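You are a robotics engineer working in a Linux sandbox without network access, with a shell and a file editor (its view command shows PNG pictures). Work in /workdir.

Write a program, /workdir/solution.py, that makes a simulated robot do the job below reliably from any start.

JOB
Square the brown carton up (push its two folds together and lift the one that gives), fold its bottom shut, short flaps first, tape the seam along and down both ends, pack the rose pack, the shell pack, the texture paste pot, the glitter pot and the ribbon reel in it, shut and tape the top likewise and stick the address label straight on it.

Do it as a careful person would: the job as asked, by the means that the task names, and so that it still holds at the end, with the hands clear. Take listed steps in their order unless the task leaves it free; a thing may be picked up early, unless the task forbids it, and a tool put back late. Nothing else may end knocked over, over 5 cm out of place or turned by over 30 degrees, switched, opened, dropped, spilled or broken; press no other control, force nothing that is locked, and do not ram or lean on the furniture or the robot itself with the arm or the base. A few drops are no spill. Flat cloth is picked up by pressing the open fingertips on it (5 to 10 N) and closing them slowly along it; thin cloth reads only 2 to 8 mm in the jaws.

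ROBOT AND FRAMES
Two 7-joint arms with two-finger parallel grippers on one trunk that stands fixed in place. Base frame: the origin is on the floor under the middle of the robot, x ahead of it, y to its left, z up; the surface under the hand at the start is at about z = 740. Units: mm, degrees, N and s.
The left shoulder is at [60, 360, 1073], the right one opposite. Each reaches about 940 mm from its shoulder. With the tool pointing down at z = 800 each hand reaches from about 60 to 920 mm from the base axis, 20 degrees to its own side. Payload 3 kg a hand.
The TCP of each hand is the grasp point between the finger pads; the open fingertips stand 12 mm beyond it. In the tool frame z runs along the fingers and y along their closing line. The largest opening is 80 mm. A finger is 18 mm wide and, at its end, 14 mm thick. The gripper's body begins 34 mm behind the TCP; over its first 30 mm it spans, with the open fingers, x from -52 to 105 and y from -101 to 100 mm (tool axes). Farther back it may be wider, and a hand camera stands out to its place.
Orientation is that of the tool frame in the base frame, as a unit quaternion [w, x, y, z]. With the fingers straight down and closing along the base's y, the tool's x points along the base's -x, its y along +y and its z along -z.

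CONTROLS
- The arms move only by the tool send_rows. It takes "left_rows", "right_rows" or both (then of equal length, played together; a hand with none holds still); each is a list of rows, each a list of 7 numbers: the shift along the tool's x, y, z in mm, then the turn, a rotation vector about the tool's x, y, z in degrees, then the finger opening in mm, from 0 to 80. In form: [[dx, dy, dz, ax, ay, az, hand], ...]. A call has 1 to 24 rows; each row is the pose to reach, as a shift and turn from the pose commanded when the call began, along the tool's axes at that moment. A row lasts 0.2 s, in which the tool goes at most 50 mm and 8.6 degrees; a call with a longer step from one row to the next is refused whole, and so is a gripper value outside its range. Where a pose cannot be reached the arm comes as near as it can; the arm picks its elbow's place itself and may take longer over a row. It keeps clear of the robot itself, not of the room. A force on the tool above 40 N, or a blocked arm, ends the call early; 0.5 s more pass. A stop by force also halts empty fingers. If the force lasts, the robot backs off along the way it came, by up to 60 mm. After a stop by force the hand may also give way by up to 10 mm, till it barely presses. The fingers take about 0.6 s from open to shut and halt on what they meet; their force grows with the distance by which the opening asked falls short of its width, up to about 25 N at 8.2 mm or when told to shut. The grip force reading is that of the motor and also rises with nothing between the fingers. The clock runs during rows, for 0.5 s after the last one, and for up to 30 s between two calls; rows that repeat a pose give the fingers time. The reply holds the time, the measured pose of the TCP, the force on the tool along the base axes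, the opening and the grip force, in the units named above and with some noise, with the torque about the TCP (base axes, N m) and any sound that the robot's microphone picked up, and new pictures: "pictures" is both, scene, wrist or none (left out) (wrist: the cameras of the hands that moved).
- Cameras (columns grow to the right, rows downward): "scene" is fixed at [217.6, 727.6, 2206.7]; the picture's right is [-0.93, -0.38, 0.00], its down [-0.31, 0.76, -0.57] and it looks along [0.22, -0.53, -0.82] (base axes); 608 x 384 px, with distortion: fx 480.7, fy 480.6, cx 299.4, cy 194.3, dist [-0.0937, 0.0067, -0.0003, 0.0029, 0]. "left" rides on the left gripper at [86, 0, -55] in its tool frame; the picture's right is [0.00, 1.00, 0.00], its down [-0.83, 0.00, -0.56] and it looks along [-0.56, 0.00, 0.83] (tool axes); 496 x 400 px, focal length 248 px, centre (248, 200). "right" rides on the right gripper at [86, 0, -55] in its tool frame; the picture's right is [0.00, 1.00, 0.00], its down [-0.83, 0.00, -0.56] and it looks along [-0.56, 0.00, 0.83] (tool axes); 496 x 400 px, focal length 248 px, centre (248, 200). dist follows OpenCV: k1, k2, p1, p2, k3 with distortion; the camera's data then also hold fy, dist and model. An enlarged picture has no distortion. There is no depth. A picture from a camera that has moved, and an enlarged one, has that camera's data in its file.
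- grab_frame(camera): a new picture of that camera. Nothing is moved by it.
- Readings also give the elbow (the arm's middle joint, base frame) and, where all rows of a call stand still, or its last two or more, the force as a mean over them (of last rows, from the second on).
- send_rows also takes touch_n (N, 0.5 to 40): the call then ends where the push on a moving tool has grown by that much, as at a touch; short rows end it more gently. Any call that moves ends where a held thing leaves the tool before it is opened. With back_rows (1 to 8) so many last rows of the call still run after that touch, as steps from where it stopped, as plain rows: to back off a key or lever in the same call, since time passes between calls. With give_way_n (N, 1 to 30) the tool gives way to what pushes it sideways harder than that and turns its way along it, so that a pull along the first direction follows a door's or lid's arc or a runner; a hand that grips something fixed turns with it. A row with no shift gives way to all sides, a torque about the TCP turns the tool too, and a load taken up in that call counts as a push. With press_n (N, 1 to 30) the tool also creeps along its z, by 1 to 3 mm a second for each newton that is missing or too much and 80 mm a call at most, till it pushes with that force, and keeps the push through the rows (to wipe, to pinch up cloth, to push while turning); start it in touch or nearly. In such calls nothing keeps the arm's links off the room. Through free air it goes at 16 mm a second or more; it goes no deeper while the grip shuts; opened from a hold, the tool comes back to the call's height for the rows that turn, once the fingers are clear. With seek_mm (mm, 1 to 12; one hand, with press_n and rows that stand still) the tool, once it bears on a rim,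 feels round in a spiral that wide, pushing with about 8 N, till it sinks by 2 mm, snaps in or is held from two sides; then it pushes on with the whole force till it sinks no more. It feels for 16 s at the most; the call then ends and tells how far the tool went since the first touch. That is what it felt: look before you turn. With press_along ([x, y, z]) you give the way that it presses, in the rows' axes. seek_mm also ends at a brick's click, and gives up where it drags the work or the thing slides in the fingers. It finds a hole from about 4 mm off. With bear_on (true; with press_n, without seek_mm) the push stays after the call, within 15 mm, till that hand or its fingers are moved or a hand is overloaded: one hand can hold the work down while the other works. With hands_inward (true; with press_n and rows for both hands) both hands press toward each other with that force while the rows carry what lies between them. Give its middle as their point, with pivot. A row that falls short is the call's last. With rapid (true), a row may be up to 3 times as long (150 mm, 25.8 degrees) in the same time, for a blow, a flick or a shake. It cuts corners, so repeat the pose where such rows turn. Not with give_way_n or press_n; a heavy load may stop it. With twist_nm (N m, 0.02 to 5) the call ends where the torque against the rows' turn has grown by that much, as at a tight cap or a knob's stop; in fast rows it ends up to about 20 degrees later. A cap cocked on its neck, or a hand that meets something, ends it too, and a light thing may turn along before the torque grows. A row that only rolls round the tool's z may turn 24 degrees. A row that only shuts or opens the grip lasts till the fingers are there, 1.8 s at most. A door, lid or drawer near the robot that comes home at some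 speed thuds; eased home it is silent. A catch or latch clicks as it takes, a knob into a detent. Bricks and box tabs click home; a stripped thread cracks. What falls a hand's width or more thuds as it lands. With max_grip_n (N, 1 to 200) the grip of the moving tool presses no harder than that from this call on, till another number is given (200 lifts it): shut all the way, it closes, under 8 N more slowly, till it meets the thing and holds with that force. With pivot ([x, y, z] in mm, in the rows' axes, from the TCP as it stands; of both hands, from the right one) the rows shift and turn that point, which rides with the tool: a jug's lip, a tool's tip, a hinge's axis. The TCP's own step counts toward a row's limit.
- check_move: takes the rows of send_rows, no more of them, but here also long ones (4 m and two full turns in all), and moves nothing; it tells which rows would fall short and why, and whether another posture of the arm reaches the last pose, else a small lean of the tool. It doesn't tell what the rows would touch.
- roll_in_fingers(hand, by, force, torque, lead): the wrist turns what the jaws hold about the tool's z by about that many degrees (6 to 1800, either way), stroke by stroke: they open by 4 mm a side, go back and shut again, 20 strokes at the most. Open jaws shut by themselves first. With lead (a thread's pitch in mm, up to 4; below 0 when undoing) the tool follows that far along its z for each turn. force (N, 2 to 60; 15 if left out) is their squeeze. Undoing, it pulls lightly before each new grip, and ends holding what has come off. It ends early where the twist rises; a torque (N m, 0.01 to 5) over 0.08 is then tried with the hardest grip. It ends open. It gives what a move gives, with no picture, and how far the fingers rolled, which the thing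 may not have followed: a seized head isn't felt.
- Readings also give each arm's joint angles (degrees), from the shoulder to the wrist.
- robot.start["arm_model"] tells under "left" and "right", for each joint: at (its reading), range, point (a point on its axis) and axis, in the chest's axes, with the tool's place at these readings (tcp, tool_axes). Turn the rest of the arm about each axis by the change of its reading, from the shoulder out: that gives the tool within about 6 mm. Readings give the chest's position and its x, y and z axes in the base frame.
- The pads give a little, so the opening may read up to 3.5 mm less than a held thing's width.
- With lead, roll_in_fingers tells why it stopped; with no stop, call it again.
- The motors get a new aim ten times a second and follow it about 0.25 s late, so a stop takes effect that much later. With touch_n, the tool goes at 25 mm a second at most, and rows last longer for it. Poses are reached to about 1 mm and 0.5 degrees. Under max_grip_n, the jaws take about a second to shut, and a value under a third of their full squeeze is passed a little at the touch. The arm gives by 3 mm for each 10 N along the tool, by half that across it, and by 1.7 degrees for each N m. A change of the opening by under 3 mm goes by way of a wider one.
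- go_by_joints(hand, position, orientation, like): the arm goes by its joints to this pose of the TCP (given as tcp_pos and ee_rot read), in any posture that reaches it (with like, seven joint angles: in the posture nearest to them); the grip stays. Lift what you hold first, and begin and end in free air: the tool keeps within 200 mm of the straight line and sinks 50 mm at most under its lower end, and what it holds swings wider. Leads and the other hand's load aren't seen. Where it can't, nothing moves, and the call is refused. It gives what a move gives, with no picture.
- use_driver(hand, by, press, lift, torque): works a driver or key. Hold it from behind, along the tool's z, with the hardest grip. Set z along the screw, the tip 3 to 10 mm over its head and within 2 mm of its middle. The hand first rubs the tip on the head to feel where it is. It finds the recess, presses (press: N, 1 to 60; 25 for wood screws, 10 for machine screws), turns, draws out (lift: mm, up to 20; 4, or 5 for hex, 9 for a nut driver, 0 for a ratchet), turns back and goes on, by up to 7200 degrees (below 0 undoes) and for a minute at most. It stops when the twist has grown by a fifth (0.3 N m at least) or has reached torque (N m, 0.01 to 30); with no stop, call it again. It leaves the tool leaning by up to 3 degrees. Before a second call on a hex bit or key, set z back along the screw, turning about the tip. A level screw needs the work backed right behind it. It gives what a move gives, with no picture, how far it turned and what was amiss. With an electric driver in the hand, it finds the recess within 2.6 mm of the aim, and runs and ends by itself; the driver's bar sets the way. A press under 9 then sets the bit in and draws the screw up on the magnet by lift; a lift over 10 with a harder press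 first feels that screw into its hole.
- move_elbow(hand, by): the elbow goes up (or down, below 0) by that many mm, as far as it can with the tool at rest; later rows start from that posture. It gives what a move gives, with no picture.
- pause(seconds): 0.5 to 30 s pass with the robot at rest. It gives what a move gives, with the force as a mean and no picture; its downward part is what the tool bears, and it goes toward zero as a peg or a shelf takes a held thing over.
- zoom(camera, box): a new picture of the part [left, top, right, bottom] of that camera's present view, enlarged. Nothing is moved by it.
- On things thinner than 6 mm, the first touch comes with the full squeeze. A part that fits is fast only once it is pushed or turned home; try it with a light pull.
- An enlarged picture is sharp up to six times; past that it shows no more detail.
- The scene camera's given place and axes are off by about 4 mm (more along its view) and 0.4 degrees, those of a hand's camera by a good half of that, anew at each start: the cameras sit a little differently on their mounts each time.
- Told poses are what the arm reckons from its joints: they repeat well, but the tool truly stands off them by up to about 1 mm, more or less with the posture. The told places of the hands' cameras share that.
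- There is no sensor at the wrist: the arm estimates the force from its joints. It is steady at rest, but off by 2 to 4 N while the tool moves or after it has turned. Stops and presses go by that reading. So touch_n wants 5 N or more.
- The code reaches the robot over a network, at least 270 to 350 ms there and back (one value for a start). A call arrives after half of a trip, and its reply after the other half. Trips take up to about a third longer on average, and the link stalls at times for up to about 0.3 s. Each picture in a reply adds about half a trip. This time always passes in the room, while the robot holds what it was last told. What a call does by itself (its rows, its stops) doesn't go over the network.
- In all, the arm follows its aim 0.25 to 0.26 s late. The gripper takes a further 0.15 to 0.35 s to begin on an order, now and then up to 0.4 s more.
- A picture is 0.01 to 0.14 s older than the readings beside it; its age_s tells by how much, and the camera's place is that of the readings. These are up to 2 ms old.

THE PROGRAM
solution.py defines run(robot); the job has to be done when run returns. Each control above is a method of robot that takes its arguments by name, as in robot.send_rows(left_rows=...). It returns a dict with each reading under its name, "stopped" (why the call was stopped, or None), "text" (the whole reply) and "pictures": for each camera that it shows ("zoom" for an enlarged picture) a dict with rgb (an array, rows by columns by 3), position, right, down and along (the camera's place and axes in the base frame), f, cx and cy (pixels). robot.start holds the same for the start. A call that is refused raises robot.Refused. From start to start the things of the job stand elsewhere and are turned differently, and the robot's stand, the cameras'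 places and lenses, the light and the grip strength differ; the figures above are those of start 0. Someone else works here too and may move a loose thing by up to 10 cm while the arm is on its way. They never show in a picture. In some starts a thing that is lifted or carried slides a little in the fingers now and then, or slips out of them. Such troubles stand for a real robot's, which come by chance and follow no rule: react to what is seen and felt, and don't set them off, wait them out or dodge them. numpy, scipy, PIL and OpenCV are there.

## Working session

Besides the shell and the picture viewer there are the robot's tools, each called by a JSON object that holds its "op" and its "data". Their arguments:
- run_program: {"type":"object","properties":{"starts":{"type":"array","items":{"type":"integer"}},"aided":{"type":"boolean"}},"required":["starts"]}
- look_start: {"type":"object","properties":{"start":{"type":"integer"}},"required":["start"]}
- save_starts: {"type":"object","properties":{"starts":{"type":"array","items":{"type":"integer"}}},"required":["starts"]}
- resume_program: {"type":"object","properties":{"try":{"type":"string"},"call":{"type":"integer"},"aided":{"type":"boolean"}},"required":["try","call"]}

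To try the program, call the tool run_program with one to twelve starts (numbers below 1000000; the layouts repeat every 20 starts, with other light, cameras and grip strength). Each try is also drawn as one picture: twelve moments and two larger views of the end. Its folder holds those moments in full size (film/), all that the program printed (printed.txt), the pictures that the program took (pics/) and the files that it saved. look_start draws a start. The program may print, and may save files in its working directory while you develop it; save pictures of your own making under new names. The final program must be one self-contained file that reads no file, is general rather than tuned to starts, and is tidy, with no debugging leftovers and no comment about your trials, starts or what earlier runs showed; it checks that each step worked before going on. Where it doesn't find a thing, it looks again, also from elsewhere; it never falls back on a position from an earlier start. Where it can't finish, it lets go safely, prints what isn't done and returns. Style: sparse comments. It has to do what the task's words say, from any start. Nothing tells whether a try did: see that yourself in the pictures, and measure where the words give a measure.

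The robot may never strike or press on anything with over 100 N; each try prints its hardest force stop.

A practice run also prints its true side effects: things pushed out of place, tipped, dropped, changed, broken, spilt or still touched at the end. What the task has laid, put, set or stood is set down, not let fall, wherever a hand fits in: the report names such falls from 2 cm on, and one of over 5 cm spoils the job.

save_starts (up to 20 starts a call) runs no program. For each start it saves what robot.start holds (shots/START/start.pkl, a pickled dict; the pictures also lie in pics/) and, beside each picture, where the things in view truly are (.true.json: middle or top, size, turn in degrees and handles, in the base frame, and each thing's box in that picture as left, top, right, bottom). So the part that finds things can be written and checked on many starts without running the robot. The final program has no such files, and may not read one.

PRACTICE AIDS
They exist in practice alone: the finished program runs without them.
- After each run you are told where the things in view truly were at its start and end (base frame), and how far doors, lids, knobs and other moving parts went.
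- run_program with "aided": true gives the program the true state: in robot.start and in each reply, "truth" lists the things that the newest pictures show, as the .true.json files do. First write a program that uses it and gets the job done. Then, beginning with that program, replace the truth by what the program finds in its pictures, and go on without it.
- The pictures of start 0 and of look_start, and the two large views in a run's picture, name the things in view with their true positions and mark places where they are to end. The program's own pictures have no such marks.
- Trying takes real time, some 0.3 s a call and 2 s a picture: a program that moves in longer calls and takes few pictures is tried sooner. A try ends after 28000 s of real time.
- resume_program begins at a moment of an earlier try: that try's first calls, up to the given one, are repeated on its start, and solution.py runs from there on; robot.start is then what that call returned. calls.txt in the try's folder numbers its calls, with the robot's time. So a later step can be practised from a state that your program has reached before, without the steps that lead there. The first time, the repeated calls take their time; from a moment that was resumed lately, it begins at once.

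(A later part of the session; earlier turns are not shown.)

```bash
cd /workdir; wc -l src/*; cat src/core*
```

```text
  184 src/core.py
  122 src/dbg.py
  817 src/job.py
   61 src/kin.py
   11 src/main.py
  383 src/see.py
   69 src/spy.py
 1647 total
"""Squares, folds, tapes, packs, seals and labels a carton with two arms."""
import re
from contextlib import suppress

import cv2
import numpy as np
from scipy.ndimage import gaussian_filter1d
from scipy.spatial.transform import Rotation as Rot
from scipy.stats import siegelslopes

X, Y, Z = np.eye(3)
HANDS = ('left', 'right')
GIVE = 0.55  # mm a newton by which a pressing hand stays short of its aim


def vec(*a):
    return np.array(a, float)


def unit(v):
    v = np.asarray(v, float)
    return v / np.linalg.norm(v)


def turn(axis, deg):
    return Rot.from_rotvec(unit(axis) * np.radians(deg)).as_matrix()


def rotvec(R):
    return np.degrees(Rot.from_matrix(R).as_rotvec())


def tool(z, x):
    """Tool axes with the fingers along z and the camera's side toward x."""
    z = unit(z)
    x = unit(np.asarray(x, float) - z * np.dot(x, z))
    return np.column_stack([x, np.cross(z, x), z])


def quat(R):
    q = Rot.from_matrix(R).as_quat()
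    return [float(q[3]), float(q[0]), float(q[1]), float(q[2])]


DOWN = tool(-Z, -X)


class Stuck(Exception):
    """A step cannot be finished."""


class Short(Stuck):
    """An arm has not quite reached its pose."""


class Bumped(Stuck):
    """An arm was stopped by something in its way."""


class Missed(Stuck):
    """A thing was not where it had been seen."""


class Slipped(Stuck):
    """A held thing has left the fingers."""


class Arms:
    """Moves of the two hands, given in the base frame."""

    def __init__(self, robot):
        self.robot = robot
        self.last = robot.start
        self.aim = {h: self.pose(h) for h in HANDS}
        self.chain = {h: Chain(robot.start, h) for h in HANDS}
        self.grip = {h: 80.0 if self.width(h) > 78 else self.width(h) for h in HANDS}
        self.taken_at = {}

    def pose(self, h):
        w, x, y, z = self.last[h + '_ee_rot']
        return np.array(self.last[h + '_tcp_pos'], float), Rot.from_quat([x, y, z, w]).as_matrix()

    def pos(self, h):
        return self.pose(h)[0]

    def force(self, h):
        return np.array(self.last.get(h + '_mean force', self.last[h + '_force']), float)

    def width(self, h):
        return float(self.last[h + '_grip_width'])

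    def joints(self, h):
        return np.array(self.last[h + '_joint angles'], float)

    def heard(self, sound):
        return bool(re.search('heard.*' + sound, self.last['text']))

    def check_hold(self):
        if self.taken_at and 'left the tool' in (self.last['stopped'] or ''):
            self.taken_at.clear()
            raise Slipped('a thing slipped out of the fingers')

    def play(self, tracks, jolts=0, **opts):
        """Plays one (position, axes, opening) a row, going on after so many force stops. Tells whether a touch ended it."""
        for a in range(0, len(next(iter(tracks.values()))), 24):
            rows = {}
            for h, track in tracks.items():
                p0, R0 = self.aim[h]
                rows[h + '_rows'] = [[*map(float, R0.T @ (p - p0)), *map(float, rotvec(R0.T @ R)), float(g)]
                                     for p, R, g in track[a:a + 24]]
            self.last = self.robot.send_rows(**rows, **opts)
            why, short = self.last['stopped'] or '', 'out of reach' in self.last['text']
            for h, track in tracks.items():
                p, R, self.grip[h] = track[a:a + 24][-1]
                self.aim[h] = self.pose(h) if why or short else (p, R)
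            self.check_hold()
            if 'as was asked' in why:
                return True
            if 'left the tool' in why or 'limit' in why and jolts > 0:
                done = a + int(re.search(r'row (\d+)', why).group(1)) - 1
                return self.play(self.rows({h: track[done:] for h, track in tracks.items()}, 25, 20), jolts - 1, **opts)
            if why or short:
                raise Bumped(why) if why else Short('a pose is out of reach')
        return False

    def rows(self, ways, speed, spin):
        now = {h: (*self.aim[h], self.grip[h]) for h in ways}
        tracks = {h: [] for h in ways}
        for k in range(len(next(iter(ways.values())))):
            nxt = {}
            for h, way in ways.items():
                w = tuple(way[k]) + (None,) * (3 - len(way[k]))
                nxt[h] = tuple(a if b is None else np.asarray(b, float) for a, b in zip(now[h], w))
            n = 1
            for h in ways:
                n = max(n, int(np.ceil(np.linalg.norm(nxt[h][0] - now[h][0]) / (0.2 * speed) - 1e-6)),
                        int(np.ceil(np.linalg.norm(rotvec(now[h][1].T @ nxt[h][1])) / (0.2 * spin) - 1e-6)))
            for h in ways:
                (p0, R0, _), (p1, R1, g) = now[h], nxt[h]
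                r = Rot.from_matrix(R0.T @ R1).as_rotvec()
                tracks[h] += [(p0 + (p1 - p0) * i / n, R0 @ Rot.from_rotvec(r * i / n).as_matrix(), float(g))
                              for i in range(1, n + 1)]
            now = nxt
        return tracks

    def path(self, ways, speed=200.0, spin=40.0, hold=0, **opts):
        """ways: hand -> waypoints (position, axes, opening; None keeps it), passed at the same moments."""
        tracks = {h: track + track[-1:] * hold for h, track in self.rows(ways, speed, spin).items()}
        return self.play(tracks, 2 if speed <= 60 else 0, **opts)

    def move(self, h, p=None, R=None, grip=None, **opts):
        return self.path({h: [(p, R, grip)]}, **opts)

    def bear(self, h, newtons):
        """Presses straight down, and keeps that push while the other hand works."""
        p, R = self.aim[h]
        self.move(h, hold=7, press_n=newtons, press_along=[*map(float, -R[2])], bear_on=True)
        self.aim[h] = vec(p[0], p[1], self.pos(h)[2] - GIVE * newtons), R

    def jump(self, h, p, R, like):
        try:
            self.last = self.robot.go_by_joints(hand=h, position=[*map(float, p)], orientation=quat(R), like=[*map(float, like)])
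        except self.robot.Refused as why:
            raise Short(str(why)) from None
        self.aim[h] = self.pose(h)
        self.check_hold()
        if self.last['stopped']:
            raise Bumped(self.last['stopped'])

    def ready(self, h, poses, sway=65):
        """Goes to the first of these poses, in free air, in a posture that serves for all, the elbow within sway of its best."""
        q, best = self.chain[h].follow(poses)
        _, spare = self.chain[h].follow([self.pose(h)] + list(poses), self.joints(h)[None])
        high = min(self.pos(h)[2], poses[0][0][2]) > TABLE + 260
        if spare < np.clip(best - 2, 0, 20 if high else 10) or high and abs(self.joints(h)[2]) > abs(q[2]) + sway:
            with suppress(Short):
                return self.jump(h, *poses[0][:2], q)
        try:
            self.move(h, *poses[0][:2], speed=240, hold=2)
        except Short:
            if not high:
                raise
            self.jump(h, *poses[0][:2], q)
        self.aim[h] = self.pose(h)
```

```bash
cd /workdir; sed -n 1,430p src/job.py
```

```text
FLAP, CARD = 71.0, 3.5
HALF_LONG, HALF_WIDE = 101.75, 71.75
LONG_HINGE, SHORT_HINGE = 50.7, 46.7
ON_FLAPS, ON_BOTTOM = LONG_HINGE + FLAP, LONG_HINGE + CARD / 2
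FLAT = field(-172, 172, -121, 121)
TABLE_TOP = Place((0, 0), 0, TABLE), (2000, 2000), 0
GUN_HIGH = vec(560, -420, 1100), turn(Z, 10) @ DOWN
SIDE = {'left': 1, 'right': -1}
OTHER = {'left': 'right', 'right': 'left'}
LABEL, LABEL_HEIGHT = 'address label', 75
ON_BOARD, ON_ANOTHER = 6, 34
GENTLE, FIRM = 19, 200

# Where the fingertips go along the carton, the hand's lean there, the thing's slant, and the grip's depth and offset.
BERTHS = {'rose pack': (-56, 10, 32, 10, 30), 'shell pack': (52, 7, 42, 10, 27), 'texture paste pot': (55, 10, 0, 12, 0),
          'glitter pot': (-56, 10, 0, 12, 0), 'ribbon reel': (-4, -7, 0, 10, 0)}


def touch(point, side, tilt, opening=0):
    """The fingertips' lowest edge at point, the camera toward side and the hand leaning that way."""
    t = np.radians(tilt)
    R = tool(-Z * np.cos(t) - side * np.sin(t), side)
    return point - R @ vec(9 * np.sign(tilt), 0, 12), R, opening


def nip(sheet, a, z, pitch, opening=None):
    """The fingertips above and below a level sheet, pointing along it, down by pitch and a little to the left."""
    R = tool(sheet.a * cos(pitch) - Z * sin(pitch), sheet.b) @ turn(Y, 9)
    return sheet.at(a, 0, z) - 12 * R[:, 2], R, opening


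def handle(gun, a, z, opening=None, tilt=0, by=0):
    """The fingers astride the gun's handle, with the camera toward its end unless the hand is turned by so much."""
    return gun.at(a, -27, 29 + z), touch(Z, heading(gun.deg + 180 + by), tilt)[1], opening


def flipping(gun, home, by):
    """Poses that swing an upturned gun through under its handle's end while the hand turns about."""
    return ([handle(gun, -150, z, None, 26) for z in (290, 6, 290)]
            + [handle(home, -30, 290, None, tilt, by * t) for t, tilt in ((0, 26), (0.5, -15), (1, -56))]
            + [handle(home, a, z, None, tilt, by) for a, z, tilt in ((-20, 230, -56), (-100, 165, -54), (-145, 90, -48), (-160, 2, -40))])


def tipping(gun, home, side):
    """Poses that take a gun on its edge by the roll and lean it over toward its plate."""
    p, R, _ = handle(home.place(0, -60 * side), -8, 60, None, 30)
    edge, rolls = home.at(0, -27 - 35 * side), [turn(home.a, -side * deg) for deg in (0, 24, 48)]
    return ([handle(gun, -8, z, None, 30) for z in (290, 59, 90)] + [(p + 30 * Z, R)]
            + [(edge + roll @ (p - edge), roll @ R) for roll in rolls])


def clamp(h, axle, deg, half):
    """The open fingertips against a side of the carton, half its width from axle, and turned by deg about it."""
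    inward = -SIDE[h] * axle.b
    R = turn(axle.b, deg) @ tool(inward * cos(27) - Z * sin(27), Z)
    return axle.mid - inward * half - R @ vec(9, 0, 12), R, 50


def sin(deg):
    return np.sin(np.radians(deg))


def cos(deg):
    return np.cos(np.radians(deg))


def hand_points(p, R, opening):
    """Points on the outside of a hand in that pose."""
    blocks = (((-9, 9), opening / 2 + 14, (12,)), ((-11, 11), opening / 2 + 26, (-7,)), ((-52,), 22, (-44, -79)),
              ((73, 105), 25, (-41,)), ((-45, 0, 45), 35, (-110, -160, -220)),
              *(((-19, -10, 0, 10, 19), y, (-34, -50, -70, -105)) for y in range(21, 102, 10)))
    wrist_knob = [(x, y, -142) for x in (-20, 20) for y in (-60, -80, -100)]
    return p + np.array([(x, s * y, z) for xs, y, zs in blocks for x in xs for z in zs for s in (-1, 1)] + wrist_knob) @ R.T


def clearance(points, blocks):
    """The least distance of the points from upright blocks (top face, half sides, rounding)."""
    least = np.inf
    for top, half, rounding in blocks:
        d = points - top.mid
        out = np.abs(d @ np.c_[top.a, top.b]) - half
        aside = np.linalg.norm(np.maximum(out, 0), axis=1) + np.minimum(out.max(axis=1), 0) - rounding
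        least = min(least, np.maximum(aside, d[:, 2]).min())
    return least


class Packer(Arms):
    def __init__(self, robot):
        super().__init__(robot)
        self.lens = {h: np.zeros(3) for h in HANDS}
        self.wood = {h: None for h in HANDS}
        self.things, self.packed, self.gun_home = {}, [], None

    def picture(self, h):
        return self.robot.grab_frame(camera=h)['pictures'][h]

    def shot(self, h):
        return Shot(self.picture(h), self.width(h), self.lens[h], self.wood[h])

    def rise(self, h, z):
        p = self.pos(h)
        if p[2] < z - 5:
            with suppress(Short):
                self.move(h, vec(p[0], p[1], z))

    def park(self, h, clear_of=0):
        p = vec(410, max(360, clear_of + 290) if h == 'left' else -520, 1120)
        if np.linalg.norm(self.pos(h) - p) > 20:
            self.rise(h, 1060)
            self.ready(h, [(p, DOWN)])
        if abs(self.joints(h)[2]) > 10:
            self.ready(h, [(p, DOWN)], sway=0)

    def peer(self, h, eye):
        """A shot straight down from eye, or aslant from nearer by where the arm is too short."""
        for lean, back in ((24, 0), (14, 55), (4, 115), (-6, 185)):
            R = turn(Y, lean) @ DOWN
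            p = eye - back * X - R @ LENS
            if self.chain[h].follow([(p, R)])[1] > 8:
                break
        self.rise(h, min(p[2], 1060))
        self.grip[h] = 80
        self.ready(h, [(p, R)])
        if self.width(h) < 78:
            self.move(h, grip=80)
        return self.shot(h)

    def search(self, what, find, y):
        for x, aside in ((580, 0), (470, -90), (680, -90), (680, 70), (470, 70)):
            found = find(self.peer('right', vec(x, y + aside, 1220)))
            if found:
                return found
        raise Stuck('the %s is not to be seen' % what)

    def survey(self):
        pics = {h: [self.robot.start['pictures'][h]] for h in HANDS}
        self.path({'left': [(vec(420, 130, 1230), DOWN, 80)], 'right': [(vec(290, -330, 1230), DOWN, 80)]})
        pics['right'].append(self.picture('right'))
        self.move('right', vec(420, -400, 1230))
        shots = []
        for h in HANDS:
            pics[h].append(self.picture(h))
            offset = lens_offset(pics[h])
            self.lens[h] = self.lens[h] if offset is None else offset
            shots.append(Shot(pics[h][-1], 80, self.lens[h]))
            self.wood[h] = shots[-1].wood
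        self.box = find_flat(shots[1]) or self.search('flat carton', find_flat, -280)
        self.gun = find_gun(shots[1]) or self.search('tape gun', find_gun, -540)
        self.bench = Bench(shots, find_front(Shot(pics['right'][1], 80, self.lens['right'])), self.box)
        self.note_things(shots[0])
        self.station = self.choose_station()

    def choose_station(self):
        spots = self.bench.spots(112, 540)
        room = self.bench.clear(spots, 13, field(-105, 140, -75, 75) + field(-101, 101, -175, 175))
        hand = np.vstack([hand_points(*clamp('left', Place((x, 0), deg, TABLE + z), tip, 88))
                          for x, deg, z, tip in ((0, 0, 118, 50), (-24, 0, 103, -58), (0, 12, 76, 32))])
        blocks = self.blocks()
        room = np.minimum(room, [2.5 * clearance(hand + vec(*spot, 0), blocks) for spot in spots])
        mid = spots[np.argmax(np.minimum(room, 25) - 0.1 * np.linalg.norm((spots - (552, -190)) * (1.5, 1), axis=1))]
        return Place(mid, np.interp(mid[0], (550, 620), (13, 9)), TABLE)

    def see_flat(self):
        self.park('left')
        for dx, height, within in ((0, 400, 130), (-80, 480, 300), (60, 480, 300)):
            flat = find_flat(self.peer('right', self.box.at(z=height) + dx * X), self.box.mid, within)
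            if flat:
                self.box = flat
                return flat
        raise Stuck('the flat carton is not to be seen')

    def see_box(self, sides, ends=None, size=(206, 152, 14)):
        """Finds the carton from above; sides and ends are the heights of its outline."""
        for height, within in ((240, 110), (240, 110), (330, 200), (240, 110), (240, 110)):
            self.view = self.peer('right', self.box.at(z=sides + height))
            box = find_box(self.view, self.box, within, size, sides, ends or (sides, sides))
            last, self.box = self.box, box or self.box
            if last.near(box, 35):
                return box
        raise Stuck('the carton does not look as it should')

    def choose_bed(self):
        """Where both hands fit beside the flat carton's folds, with its bottom flaps toward the robot."""
        need = FLAT + field(-292, -172, -24, 24) + field(-250, -172, -105, 105) + field(172, 245, -20, 20)
        spots, best = self.bench.spots(82, 450), (-np.inf,)
        for deg in range(-100, -79, 5):
            worth = (np.minimum(self.bench.clear(spots, deg, need), 28) - 0.4 * abs(deg + 90)
                     - 0.06 * np.linalg.norm(spots - (530, -290), axis=1))
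            best = max(best, (worth.max(), deg, np.argmax(worth)))
        return Place(spots[best[2]], best[1], TABLE)

    def slide_flat(self):
        goal, spots = self.choose_bed(), self.bench.spots(82, 450)
        for _ in range(7):
            flat = self.see_flat()
            by = wrap(goal.deg - flat.deg)
            if abs(by) < 4 and np.linalg.norm(goal.mid - flat.mid) < 12:
                return
            by, parts = np.clip(by + 3 * np.sign(by), -110, 110), np.linspace(0.2, 1, 5)
            room = np.min([self.bench.clear(mids, deg, FLAT) for t in parts for mids, deg in (
                (flat.mid[:2] + (spots - flat.mid[:2]) * t, flat.deg + 0.1 * by * t), (spots, flat.deg + by * (0.1 + 0.8 * t)),
                (spots + (goal.mid[:2] - spots) * t, flat.deg + by * (0.9 + 0.1 * t)))], axis=0)
            via = spots[np.argmax(np.minimum(room, 25) - 0.03 * np.linalg.norm(spots - (flat.mid + goal.mid)[:2] / 2, axis=1))]

            def on(mid, part, z):
                return touch(Place(mid, flat.deg + by * part, TABLE).at(15, 0, z), heading(180 + by * (part - 0.5)), 0, 80)

            self.ready('right', [on(flat.mid, 0, 90), on(flat.mid, 0, 8), on(via, 0.5, 8), on(goal.mid, 1, 8)])
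            self.move('right', *on(flat.mid, 0, 20))
            self.move('right', *on(flat.mid, 0, -2), touch_n=7)
            z = self.pos('right')[2] - TABLE - 12 - 2
            self.path({'right': [on(flat.mid, 0, z), on(via, 0.1, z), on(via, 0.9, z), on(goal.mid, 1, z)]}, speed=80, spin=25)
            self.move('right', *on(goal.mid, 1, 60))
        raise Stuck('the flat carton does not slide into place')

    def pry(self, flat, first):
        """Pushes the folds together, lifts the right one and bends the carton so far over that it springs back square."""
        def stop(tilt, z, back=0):
            return touch(flat.at(-177 - back - 18 * cos(tilt), 0, z), -flat.a, tilt, 24)

        def swing(deg):
            return 140 * (flat.a * cos(deg) + Z * sin(deg))

        def hook(deg, a, z=0):
            opening = np.interp(deg, (48, 77), (70, 40))
            return flat.at(20 + a, 0, 7.7 + z) + swing(deg) - R @ vec(0, np.sign(R[:, 1] @ flat.a) * opening / 2, 12), R, opening

        R = tool(-Z * cos(12) - flat.a * sin(12), -flat.b)
        degs = [first] + [deg for deg in (4, 12, 28, 45, 62, 77) if deg > first]
        squeezes, tilts = np.interp(degs, (4, 12, 25, 45, 77), (20.5, 18.5, 11.5, 5.5, 3)), np.interp(degs, (28, 72), (2, 26))
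        tilt = 2 + 0.45 * first
        self.ready('right', [hook(first, 22, 100), hook(first, 22), hook(130, 0)])
        self.ready('left', [stop(tilt, 110 + first), stop(tilt, 0), stop(26, 0)])
        self.path({'left': [stop(tilt, 60), stop(tilt, 10)], 'right': [hook(first, 22, 50), hook(first, 22)]}, speed=100)
        self.move('left', *stop(tilt, -6), touch_n=7, speed=12)
        floor = self.pos('left')[2] - stop(tilt, 0)[0][2] + 0.6
        self.move('left', *stop(tilt, floor))
        for deg, squeeze, tilt in zip(degs, squeezes, tilts):
            self.path({'right': [hook(deg, -squeeze)], 'left': [stop(tilt, floor + max(deg - 45, 0) / 7)]}, speed=25, hold=1)
            if deg == 0 and self.force('right') @ flat.a < 10:
                raise Missed
        if not self.move('right', self.aim['right'][0] - swing(77) / 7, touch_n=12, speed=12):
            raise Missed
        hub = self.pos('right') - swing(77)
        self.move('right', hub + swing(78) * 0.945, hold=1)
        self.path({'left': [stop(26, 80, 5), stop(26, 140, 110)]}, speed=120)
        self.path({'right': [(hub + swing(deg) * np.interp(deg, (92, 134), (0.945, 0.975)),) for deg in range(88, 138, 7)]},
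                  speed=35, hold=8)
        self.path({'right': [(hub + swing(deg) + Z * 2,) for deg in (130, 120, 110, 100, 90)]}, speed=60)

    def see_sleeve(self):
        self.park('left')
        for height in (390, 390, 480, 390, 390):
            opened, flat = find_sleeve(self.peer('right', self.box.at(-70, 0, height)), self.box)
            last, self.box = self.box, flat or self.box
            if last.near(flat, 35):
                return opened
        raise Stuck('the carton does not look as it should')

    def square(self):
        bed, opened = self.box, 0
        for _ in range(5):
            with suppress(Stuck):
                self.pry(self.box, max(opened - 13, 0))
            self.move('right', self.aim['right'][0] + 25 * self.box.a + 60 * Z, speed=60)
            opened = self.see_sleeve()
            if opened == 90:
                self.box = self.box.place(-70)
                return
            if opened < 10 and not bed.near(self.box, 30):
                self.slide_flat()
        raise Stuck('the carton does not square up')

    def tip_over(self, start, end, half, first, lift):
        """Clamps the carton between both hands at start and sets it down at end, a quarter turn away from the robot."""
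        def pose(h, t, z, deg, gap):
            return clamp(h, Place(start.mid + (end.mid - start.mid) * t, start.deg + (end.deg - start.deg) * t, z), deg, half + gap)

        def both(*ways, **opts):
            return self.path({h: [pose(h, *w) for w in ways] for h in HANDS}, **opts)

        def course(h, deg):
            ways = [(0, 1070, 0, 70), (0, low, deg, 15), *[(t, TABLE + lift, deg + 90 * t, 0) for t in (0, 1)], (1, down, deg + 90, 15)]
            return [pose(h, *w) for w in ways]

        def ease(deg):
            room = min(clearance(hand_points(*w), self.blocks() + [TABLE_TOP]) for w in course('left', deg))
            return min(self.chain['left'].follow(course('left', deg))[1], 10) + 0.3 * min(room, 10)

        low, down = start.mid[2], end.mid[2]
        first = max((first + d for d in (0, -3, 3, -6, 6, -10, -15)), key=ease)
        last = first + 90
        for sway in (25, 0):
            for h in HANDS[::-1]:
                self.ready(h, course(h, first), sway)
            both((0, low + 50, first, 35), (0, low, first, 15), speed=150)
            both((0, low, first, -3.5), speed=25, hold=2)
            with suppress(Stuck):
                both(*[(t, TABLE + lift, first + 90 * t, -3.5) for t in np.linspace(0, 1, 7)], (1, down + 10, last, -3.5),
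                     speed=100, spin=25)
                break
            both((0, TABLE + lift, first, -3.5), (0, low, first, -3.5), (0, low, first, 35), (0, 1070, 0, 70), speed=60, spin=25)
        else:
            raise Stuck('the hands cannot turn the carton')
        both((1, down, last, -3.5), speed=25, hold=1)
        both((1, down, last, 15), (1, down + 60, last / 2, 45), (1, 1060, 0, 70), speed=150)
        self.park('left')

    def stand_up(self):
        box = self.box
        self.box = Place((max(box.mid[0], self.bench.front + 95), box.mid[1]), box.deg, TABLE)
        self.tip_over(box.place(-4, -20, 98.5, 90), self.box.place(0, 25, ON_FLAPS + 20, 90), 103.5, -30, 190)
        self.carry(2 * ON_FLAPS)

    def carry(self, height):
        """Takes the open carton to the station by a long flap."""
        goal = self.station
        for _ in range(4):
            box = self.see_box(height, (height - 4,) * 2)
            by = wrap(goal.deg - box.deg - 25, 180) + 25
            if abs(by) < 5 and np.linalg.norm(box.mid - goal.mid) < 14:
                self.box = Place(box.mid, goal.deg - by, TABLE)
                self.box.skew = box.skew
                return

            def pinch(t, z, opening=None):
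                now = Place(box.mid + (goal.mid - box.mid) * t, goal.deg - by * (1 - t), TABLE)
                return now.at(0, -HALF_WIDE, height - 15 + z), tool(-Z, -now.a), opening

            self.ready('right', [pinch(0, 70), pinch(0, 0), pinch(0.5, 0), pinch(1, 0)])
            self.move('right', *pinch(0, 0, 60), speed=100)
            self.move('right', grip=0, hold=2)
            if self.width('right') > 1:
                self.path({'right': [pinch(t, 30) for t in np.linspace(0, 1, 5)] + [pinch(1, 0)]}, speed=100)
            self.move('right', grip=40, hold=2)
            self.box = goal
        raise Stuck('the carton does not stay in its place')

    def fold(self, level):
        """Folds the upper flaps of the carton, whose middle is at level, and leaves the left hand pressing them shut."""
        rim = level + ON_FLAPS
        for end in (1, -1):
            box = self.box
            hinge = heading(box.deg + 90 + box.skew)
            inward = -end * np.cross(hinge, Z)

            def edge(deg, z):
                return touch(box.at(end * HALF_LONG, 0, level + SHORT_HINGE + FLAP * cos(deg) + 1.75 * sin(deg) + z)
                             - 35 * hinge + inward * (FLAP * sin(deg) - 5), -hinge, 0)

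            self.grip['right'] = 0
            self.ready('right', [edge(0, 45), edge(90, 0)])
            self.move('right', *edge(0, 8), hold=2)
            self.move('right', *edge(0, -4.5), speed=25, hold=1)
            arc = (8, -4.5), (16, -4), (30, -2), (45, -1.5), (60, -1), (75, -1), (90, -1), (108, -1)
            self.path({'right': [edge(*w) for w in arc]}, speed=50, hold=1)
            self.path({'right': [edge(80, 3), edge(60, 3), edge(45, 3), edge(45, 70)]}, speed=150)
            self.see_box(rim, (rim - 4 if end > 0 else level + SHORT_HINGE, level + SHORT_HINGE))
        box = self.box

        def pin(z):
            return touch(box.at(0, 34, level + SHORT_HINGE + 1.75 + z), box.b, 15, 80)

        def push(h, deg, gap=0):
            return self.outside(h, level, deg, gap)

        self.ready('right', [(push('right', 0, 60)[0] + 130 * Z, push('right', 0)[1]), push('right', 0), push('right', 90)])
        self.move('right', *push('right', 0, 50))
        self.ready('left', [pin(115), pin(0), push('left', 0, 30), push('left', 85), self.press(level, -72, 0, 0, 40)])
        self.move('left', *pin(50))
        self.move('left', *pin(-10), speed=60, hold=1)
        self.path({'right': [push('right', deg) for deg in range(-24, 90, 12)]}, speed=50, hold=1)
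        self.path({'left': [pin(90), (pin(90)[0] + 110 * box.b, push('left', 0)[1], 0), push('left', 0, 50), push('left', -22)]})
        self.path({'left': [push('left', deg) for deg in range(-11, 90, 11)]}, speed=50, hold=1)
        self.path({'left': [push('left', 60, 3), push('left', 40, 5), self.press(level, -30, 40, 75, 70, 80),
                            self.press(level, -72, 12, 65, 40, 80)]}, speed=120)
        self.path({'left': [self.press(level, -72, 6, 30, 40, 80), self.press(level, -72, 0, 0, 40)]}, speed=50)
        self.bear('left', 18)
        self.move('right', *push('right', 80, 120))
        self.see_box(level + ON_BOTTOM, size=(201, 145, 2))

    def press(self, level, a, b, z, bearing, opening=60):
        """The left hand on the shut flaps, leaning toward the robot (bearing 0) or the left (90)."""
        return touch(self.box.at(a, b, level + ON_BOTTOM + z), heading(self.box.deg + 180 - bearing), 40, opening)

    def put_back(self, h):
        if h in self.taken_at:
            p, R = self.taken_at[h]
            self.rise(h, 1040)
            self.ready(h, [(vec(p[0], p[1], 1060), R), (p, R)])
            self.move(h, p + 25 * Z, speed=150)
            self.move(h, p - 5 * Z, touch_n=7, speed=15)
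            del self.taken_at[h]
            self.move(h, grip=min(self.width(h) + 25, 80), hold=2)
            self.move(h, p + 250 * Z)

    def right_gun(self):
        """Lays a gun that has tumbled over in its place again, the right way up."""
        gun, home = self.gun, self.gun_home or self.gun
        ways = [tipping(gun, home, SIDE[gun.fallen])] if gun.fallen in SIDE else [flipping(gun, home, by) for by in (-180, 180)]
        way = max(ways, key=lambda poses: self.chain['right'].follow(poses)[1])
        self.ready('right', way)
        self.move('right', way[1][0] + 50 * Z)
        if not self.move('right', *way[1], touch_n=12):
            self.move('right', grip=0, hold=4, max_grip_n=FIRM)
            self.taken_at['right'] = way[1][:2]
            self.path({'right': way[2:]}, speed=100, hold=1)
            del self.taken_at['right']
            self.move('right', grip=80, hold=2)
            self.move('right', way[-1][0] - 70 * way[-1][1][:, 2], speed=50)
            self.gun = home

    def take_gun(self):
        """Takes the gun by its handle with a finger against the roll, which keeps it from turning in the grip."""
        for _ in range(10):
            self.rise('right', 1060)
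            self.grip['right'] = 80
            self.ready('right', [handle(self.gun, -73, z) for z in (290, 0)], sway=12)
            self.move('right', *handle(self.gun, -73, 150))
            gun = self.gun = find_gun(self.shot('right')) or self.search('tape gun', find_gun, -540)
            if np.linalg.norm(self.pos('right') - handle(gun, -73, 150)[0]) > 20:
                continue
            if gun.fallen:
                self.right_gun()
                continue
            self.move('right', *handle(gun, -73, 55, 56))
            if self.move('right', *handle(gun, -73, 0), touch_n=12):
                continue
            self.move('right', *handle(gun, -68, 0, 24.5), speed=20, hold=3)
```

```bash
cd /workdir; grep -n "tape1\|take_gun\|fold1" runs/107_start379/log.txt | head; sed -n '/fold1/,$p' runs/107_start379/log.txt | cut -c1-200 | tail -62 | head -36; ls runs/107_start379/pics runs/107_start379/film
```

```text
112:== fold1 t=238.8
113:  . 100 t243 use_gun/take_gun/ready:179 | r [518 -596 1060] F[0 -2 0] w80.0 ## r[-10 -5 -17 126 -2 59 -44]526
114:  . 101 t244 tape/use_gun/take_gun:1051 | r [518 -595 919] F[0 -2 1] w80.0 ## r[-11 8 -16 134 4 39 -48]386
115:  p13 right tape/use_gun/take_gun
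116:  . 103 t247 tape/use_gun/take_gun:1058 | r [515 -591 825] F[0 -2 2] w56.0 ## r[-10 20 -16 135 12 26 -51]291
117:  . 104 t250 tape/use_gun/take_gun:1059 | r [514 -590 769] F[0 1 0] w56.0 ## r[-13 29 -12 133 17 20 -54]234
118:  . 105 t252 tape/use_gun/take_gun:1061 | r [519 -589 769] F[-1 1 -1] w24.1 ## r[-13 29 -12 132 16 20 -54]235
119:  . 106 t254 tape/use_gun/take_gun:1062 | r [532 -585 769] F[-2 0 -2] w24.1 ## r[-12 30 -12 130 16 21 -52]236
120:  . 107 t255 tape/use_gun/take_gun:1063 | r [532 -585 769] F[-2 0 0] w22.0 ## r[-12 30 -11 130 16 21 -53]234
121:  . 108 t259 tape/use_gun/take_gun:1067 | r [533 -586 1069] F[0 0 -5] w22.0 ## r[-7 -4 -18 123 -2 61 -40]535
== fold1 t=238.8
  . 100 t243 use_gun/take_gun/ready:179 | r [518 -596 1060] F[0 -2 0] w80.0 ## r[-10 -5 -17 126 -2 59 -44]526
  . 101 t244 tape/use_gun/take_gun:1051 | r [518 -595 919] F[0 -2 1] w80.0 ## r[-11 8 -16 134 4 39 -48]386
  p13 right tape/use_gun/take_gun
  . 103 t247 tape/use_gun/take_gun:1058 | r [515 -591 825] F[0 -2 2] w56.0 ## r[-10 20 -16 135 12 26 -51]291
  . 104 t250 tape/use_gun/take_gun:1059 | r [514 -590 769] F[0 1 0] w56.0 ## r[-13 29 -12 133 17 20 -54]234
  . 105 t252 tape/use_gun/take_gun:1061 | r [519 -589 769] F[-1 1 -1] w24.1 ## r[-13 29 -12 132 16 20 -54]235
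  . 106 t254 tape/use_gun/take_gun:1062 | r [532 -585 769] F[-2 0 -2] w24.1 ## r[-12 30 -12 130 16 21 -52]236
  . 107 t255 tape/use_gun/take_gun:1063 | r [532 -585 769] F[-2 0 0] w22.0 ## r[-12 30 -11 130 16 21 -53]234
  . 108 t259 tape/use_gun/take_gun:1067 | r [533 -586 1069] F[0 0 -5] w22.0 ## r[-7 -4 -18 123 -2 61 -40]535
  . 109 t265 tape/use_gun/roll_tape:1117 | r [744 -203 1137] F[-5 7 -6] w22.0 ## r[-3 40 -3 76 85 106 64]434
  . 110 t266 tape/use_gun/roll_tape:1117 | r [744 -204 1138] F[-5 8 -6] w22.0 ## r[-3 40 -3 76 85 106 64]434
  p14 right tape/use_gun/roll_tape
    moved teal tape gun [544. -564. 769.] -> [761. -202. 1109.] 109.0 91 [955.0, 1263.0]
    in hand (np.float64(0.4566436631161872), np.float64(-2.1400239841655413)) (array([-28.5, 17.5, -1.6]), 91) grip 34.7
  . 112 t269 use_gun/roll_tape/roll:1114 | r [732 -182 1026] F[-5 7 -6] w22.0 ## r[-2 45 -2 81 83 102 53]340
  . 113 t272 use_gun/roll_tape/roll:1114 | r [707 -187 1074] F[-4 7 -7] w22.0 ## r[-1 36 -4 89 83 103 54]387
  . 114 t275 use_gun/roll_tape/roll:1114 | r [739 -182 1138] F[-5 8 -7] w22.0 ## r[-2 38 -3 79 85 103 63]438
  p15 right tape/use_gun/roll_tape
    moved teal tape gun [761. -202. 1109.] -> [756. -180. 1109.] 117.0 91 [955.0, 1263.0]
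    in hand (np.float64(0.03778540008777864), np.float64(-2.715404300172361)) (array([-28.7, 17.5, -1.4]), 91) grip 34.6
  . 116 t278 use_gun/roll_tape/roll:1114 | r [732 -182 1026] F[-4 6 -6] w22.0 ## r[0 45 -4 81 84 102 53]340
  . 117 t281 use_gun/roll_tape/roll:1114 | r [699 -187 1074] F[-5 7 -6] w22.0 ## r[-1 35 -4 91 83 103 53]385
  . 118 t283 use_gun/roll_tape/roll:1114 | r [738 -181 1137] F[-5 7 -6] w22.0 ## r[-2 38 -2 79 85 103 63]436
  p16 right tape/use_gun/roll_tape
    in hand (np.float64(0.025302582890496916), np.float64(-2.8143290406058377)) (array([-28.4, 17.6, -1.5]), 91) grip 35.3
  . 120 t286 use_gun/roll_tape/roll:1114 | r [731 -181 1026] F[-4 8 -7] w22.0 ## r[-1 45 -3 81 84 102 53]338
  . 121 t290 use_gun/roll_tape/roll:1114 | r [692 -189 1074] F[-5 7 -6] w22.0 ## r[-2 34 -3 93 83 103 52]386
  . 122 t292 use_gun/roll_tape/roll:1114 | r [738 -180 1137] F[-5 8 -6] w22.0 ## r[-1 38 -4 79 86 104 63]437
  p17 right tape/use_gun/roll_tape
    in hand (np.float64(0.0942535783578955), np.float64(-2.8298070751293807)) (array([-28.4, 17.7, -2. ]), 91) grip 35.4
  . 124 t295 use_gun/roll_tape/roll:1114 | r [731 -182 1026] F[-5 7 -6] w22.0 ## r[-1 45 -3 81 84 102 53]340
  . 125 t299 use_gun/roll_tape/roll:1114 | r [686 -190 1074] F[0 7 -7] w22.0 heard: rip## r[-2 33 -3 94 82 102 51]389
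  . 126 t303 use_gun/roll_tape/roll:1114 | r [608 -204 1100] F[-4 7 -7] w22.0 ## r[-1 18 -6 112 80 104 18]420
  . 127 t305 tape/use_gun/roll_tape:1139 | r [608 -204 1074] F[0 0 -3] w22.0 ## r[-1 21 -6 112 80 103 15]395
FAILED tape1 Stuck('the roller does not meet the flaps') tape:1078/use_gun:1096/roll_tape:1140
runs/107_start379/film:
00_0s.png
01_18s.png
02_40s.png
03_58s.png
04_77s.png
05_97s.png
06_133s.png
07_158s.png
08_193s.png
09_229s.png
10_290s.png
11_307s.png

runs/107_start379/pics:
000_left.json
000_left.png
000_right.json
000_right.png
000_scene.json
000_scene.png
002_right.json
002_right.png
004_left.json
004_left.png
005_right.json
005_right.png
010_right.json
010_right.png
021_right.json
021_right.png
031_right.json
031_right.png
064_right.json
064_right.png
079_right.json
079_right.png
091_right.json
091_right.png
100_right.json
100_right.png
110_right.json
110_right.png
128_right.json
128_right.png
132_right.json
132_right.png
142_right.json
142_right.png
147_right.json
147_right.png
151_right.json
151_right.png
156_right.json
156_right.png
162_scene.json
162_scene.png
163_left.json
163_left.png
164_right.json
164_right.png
```

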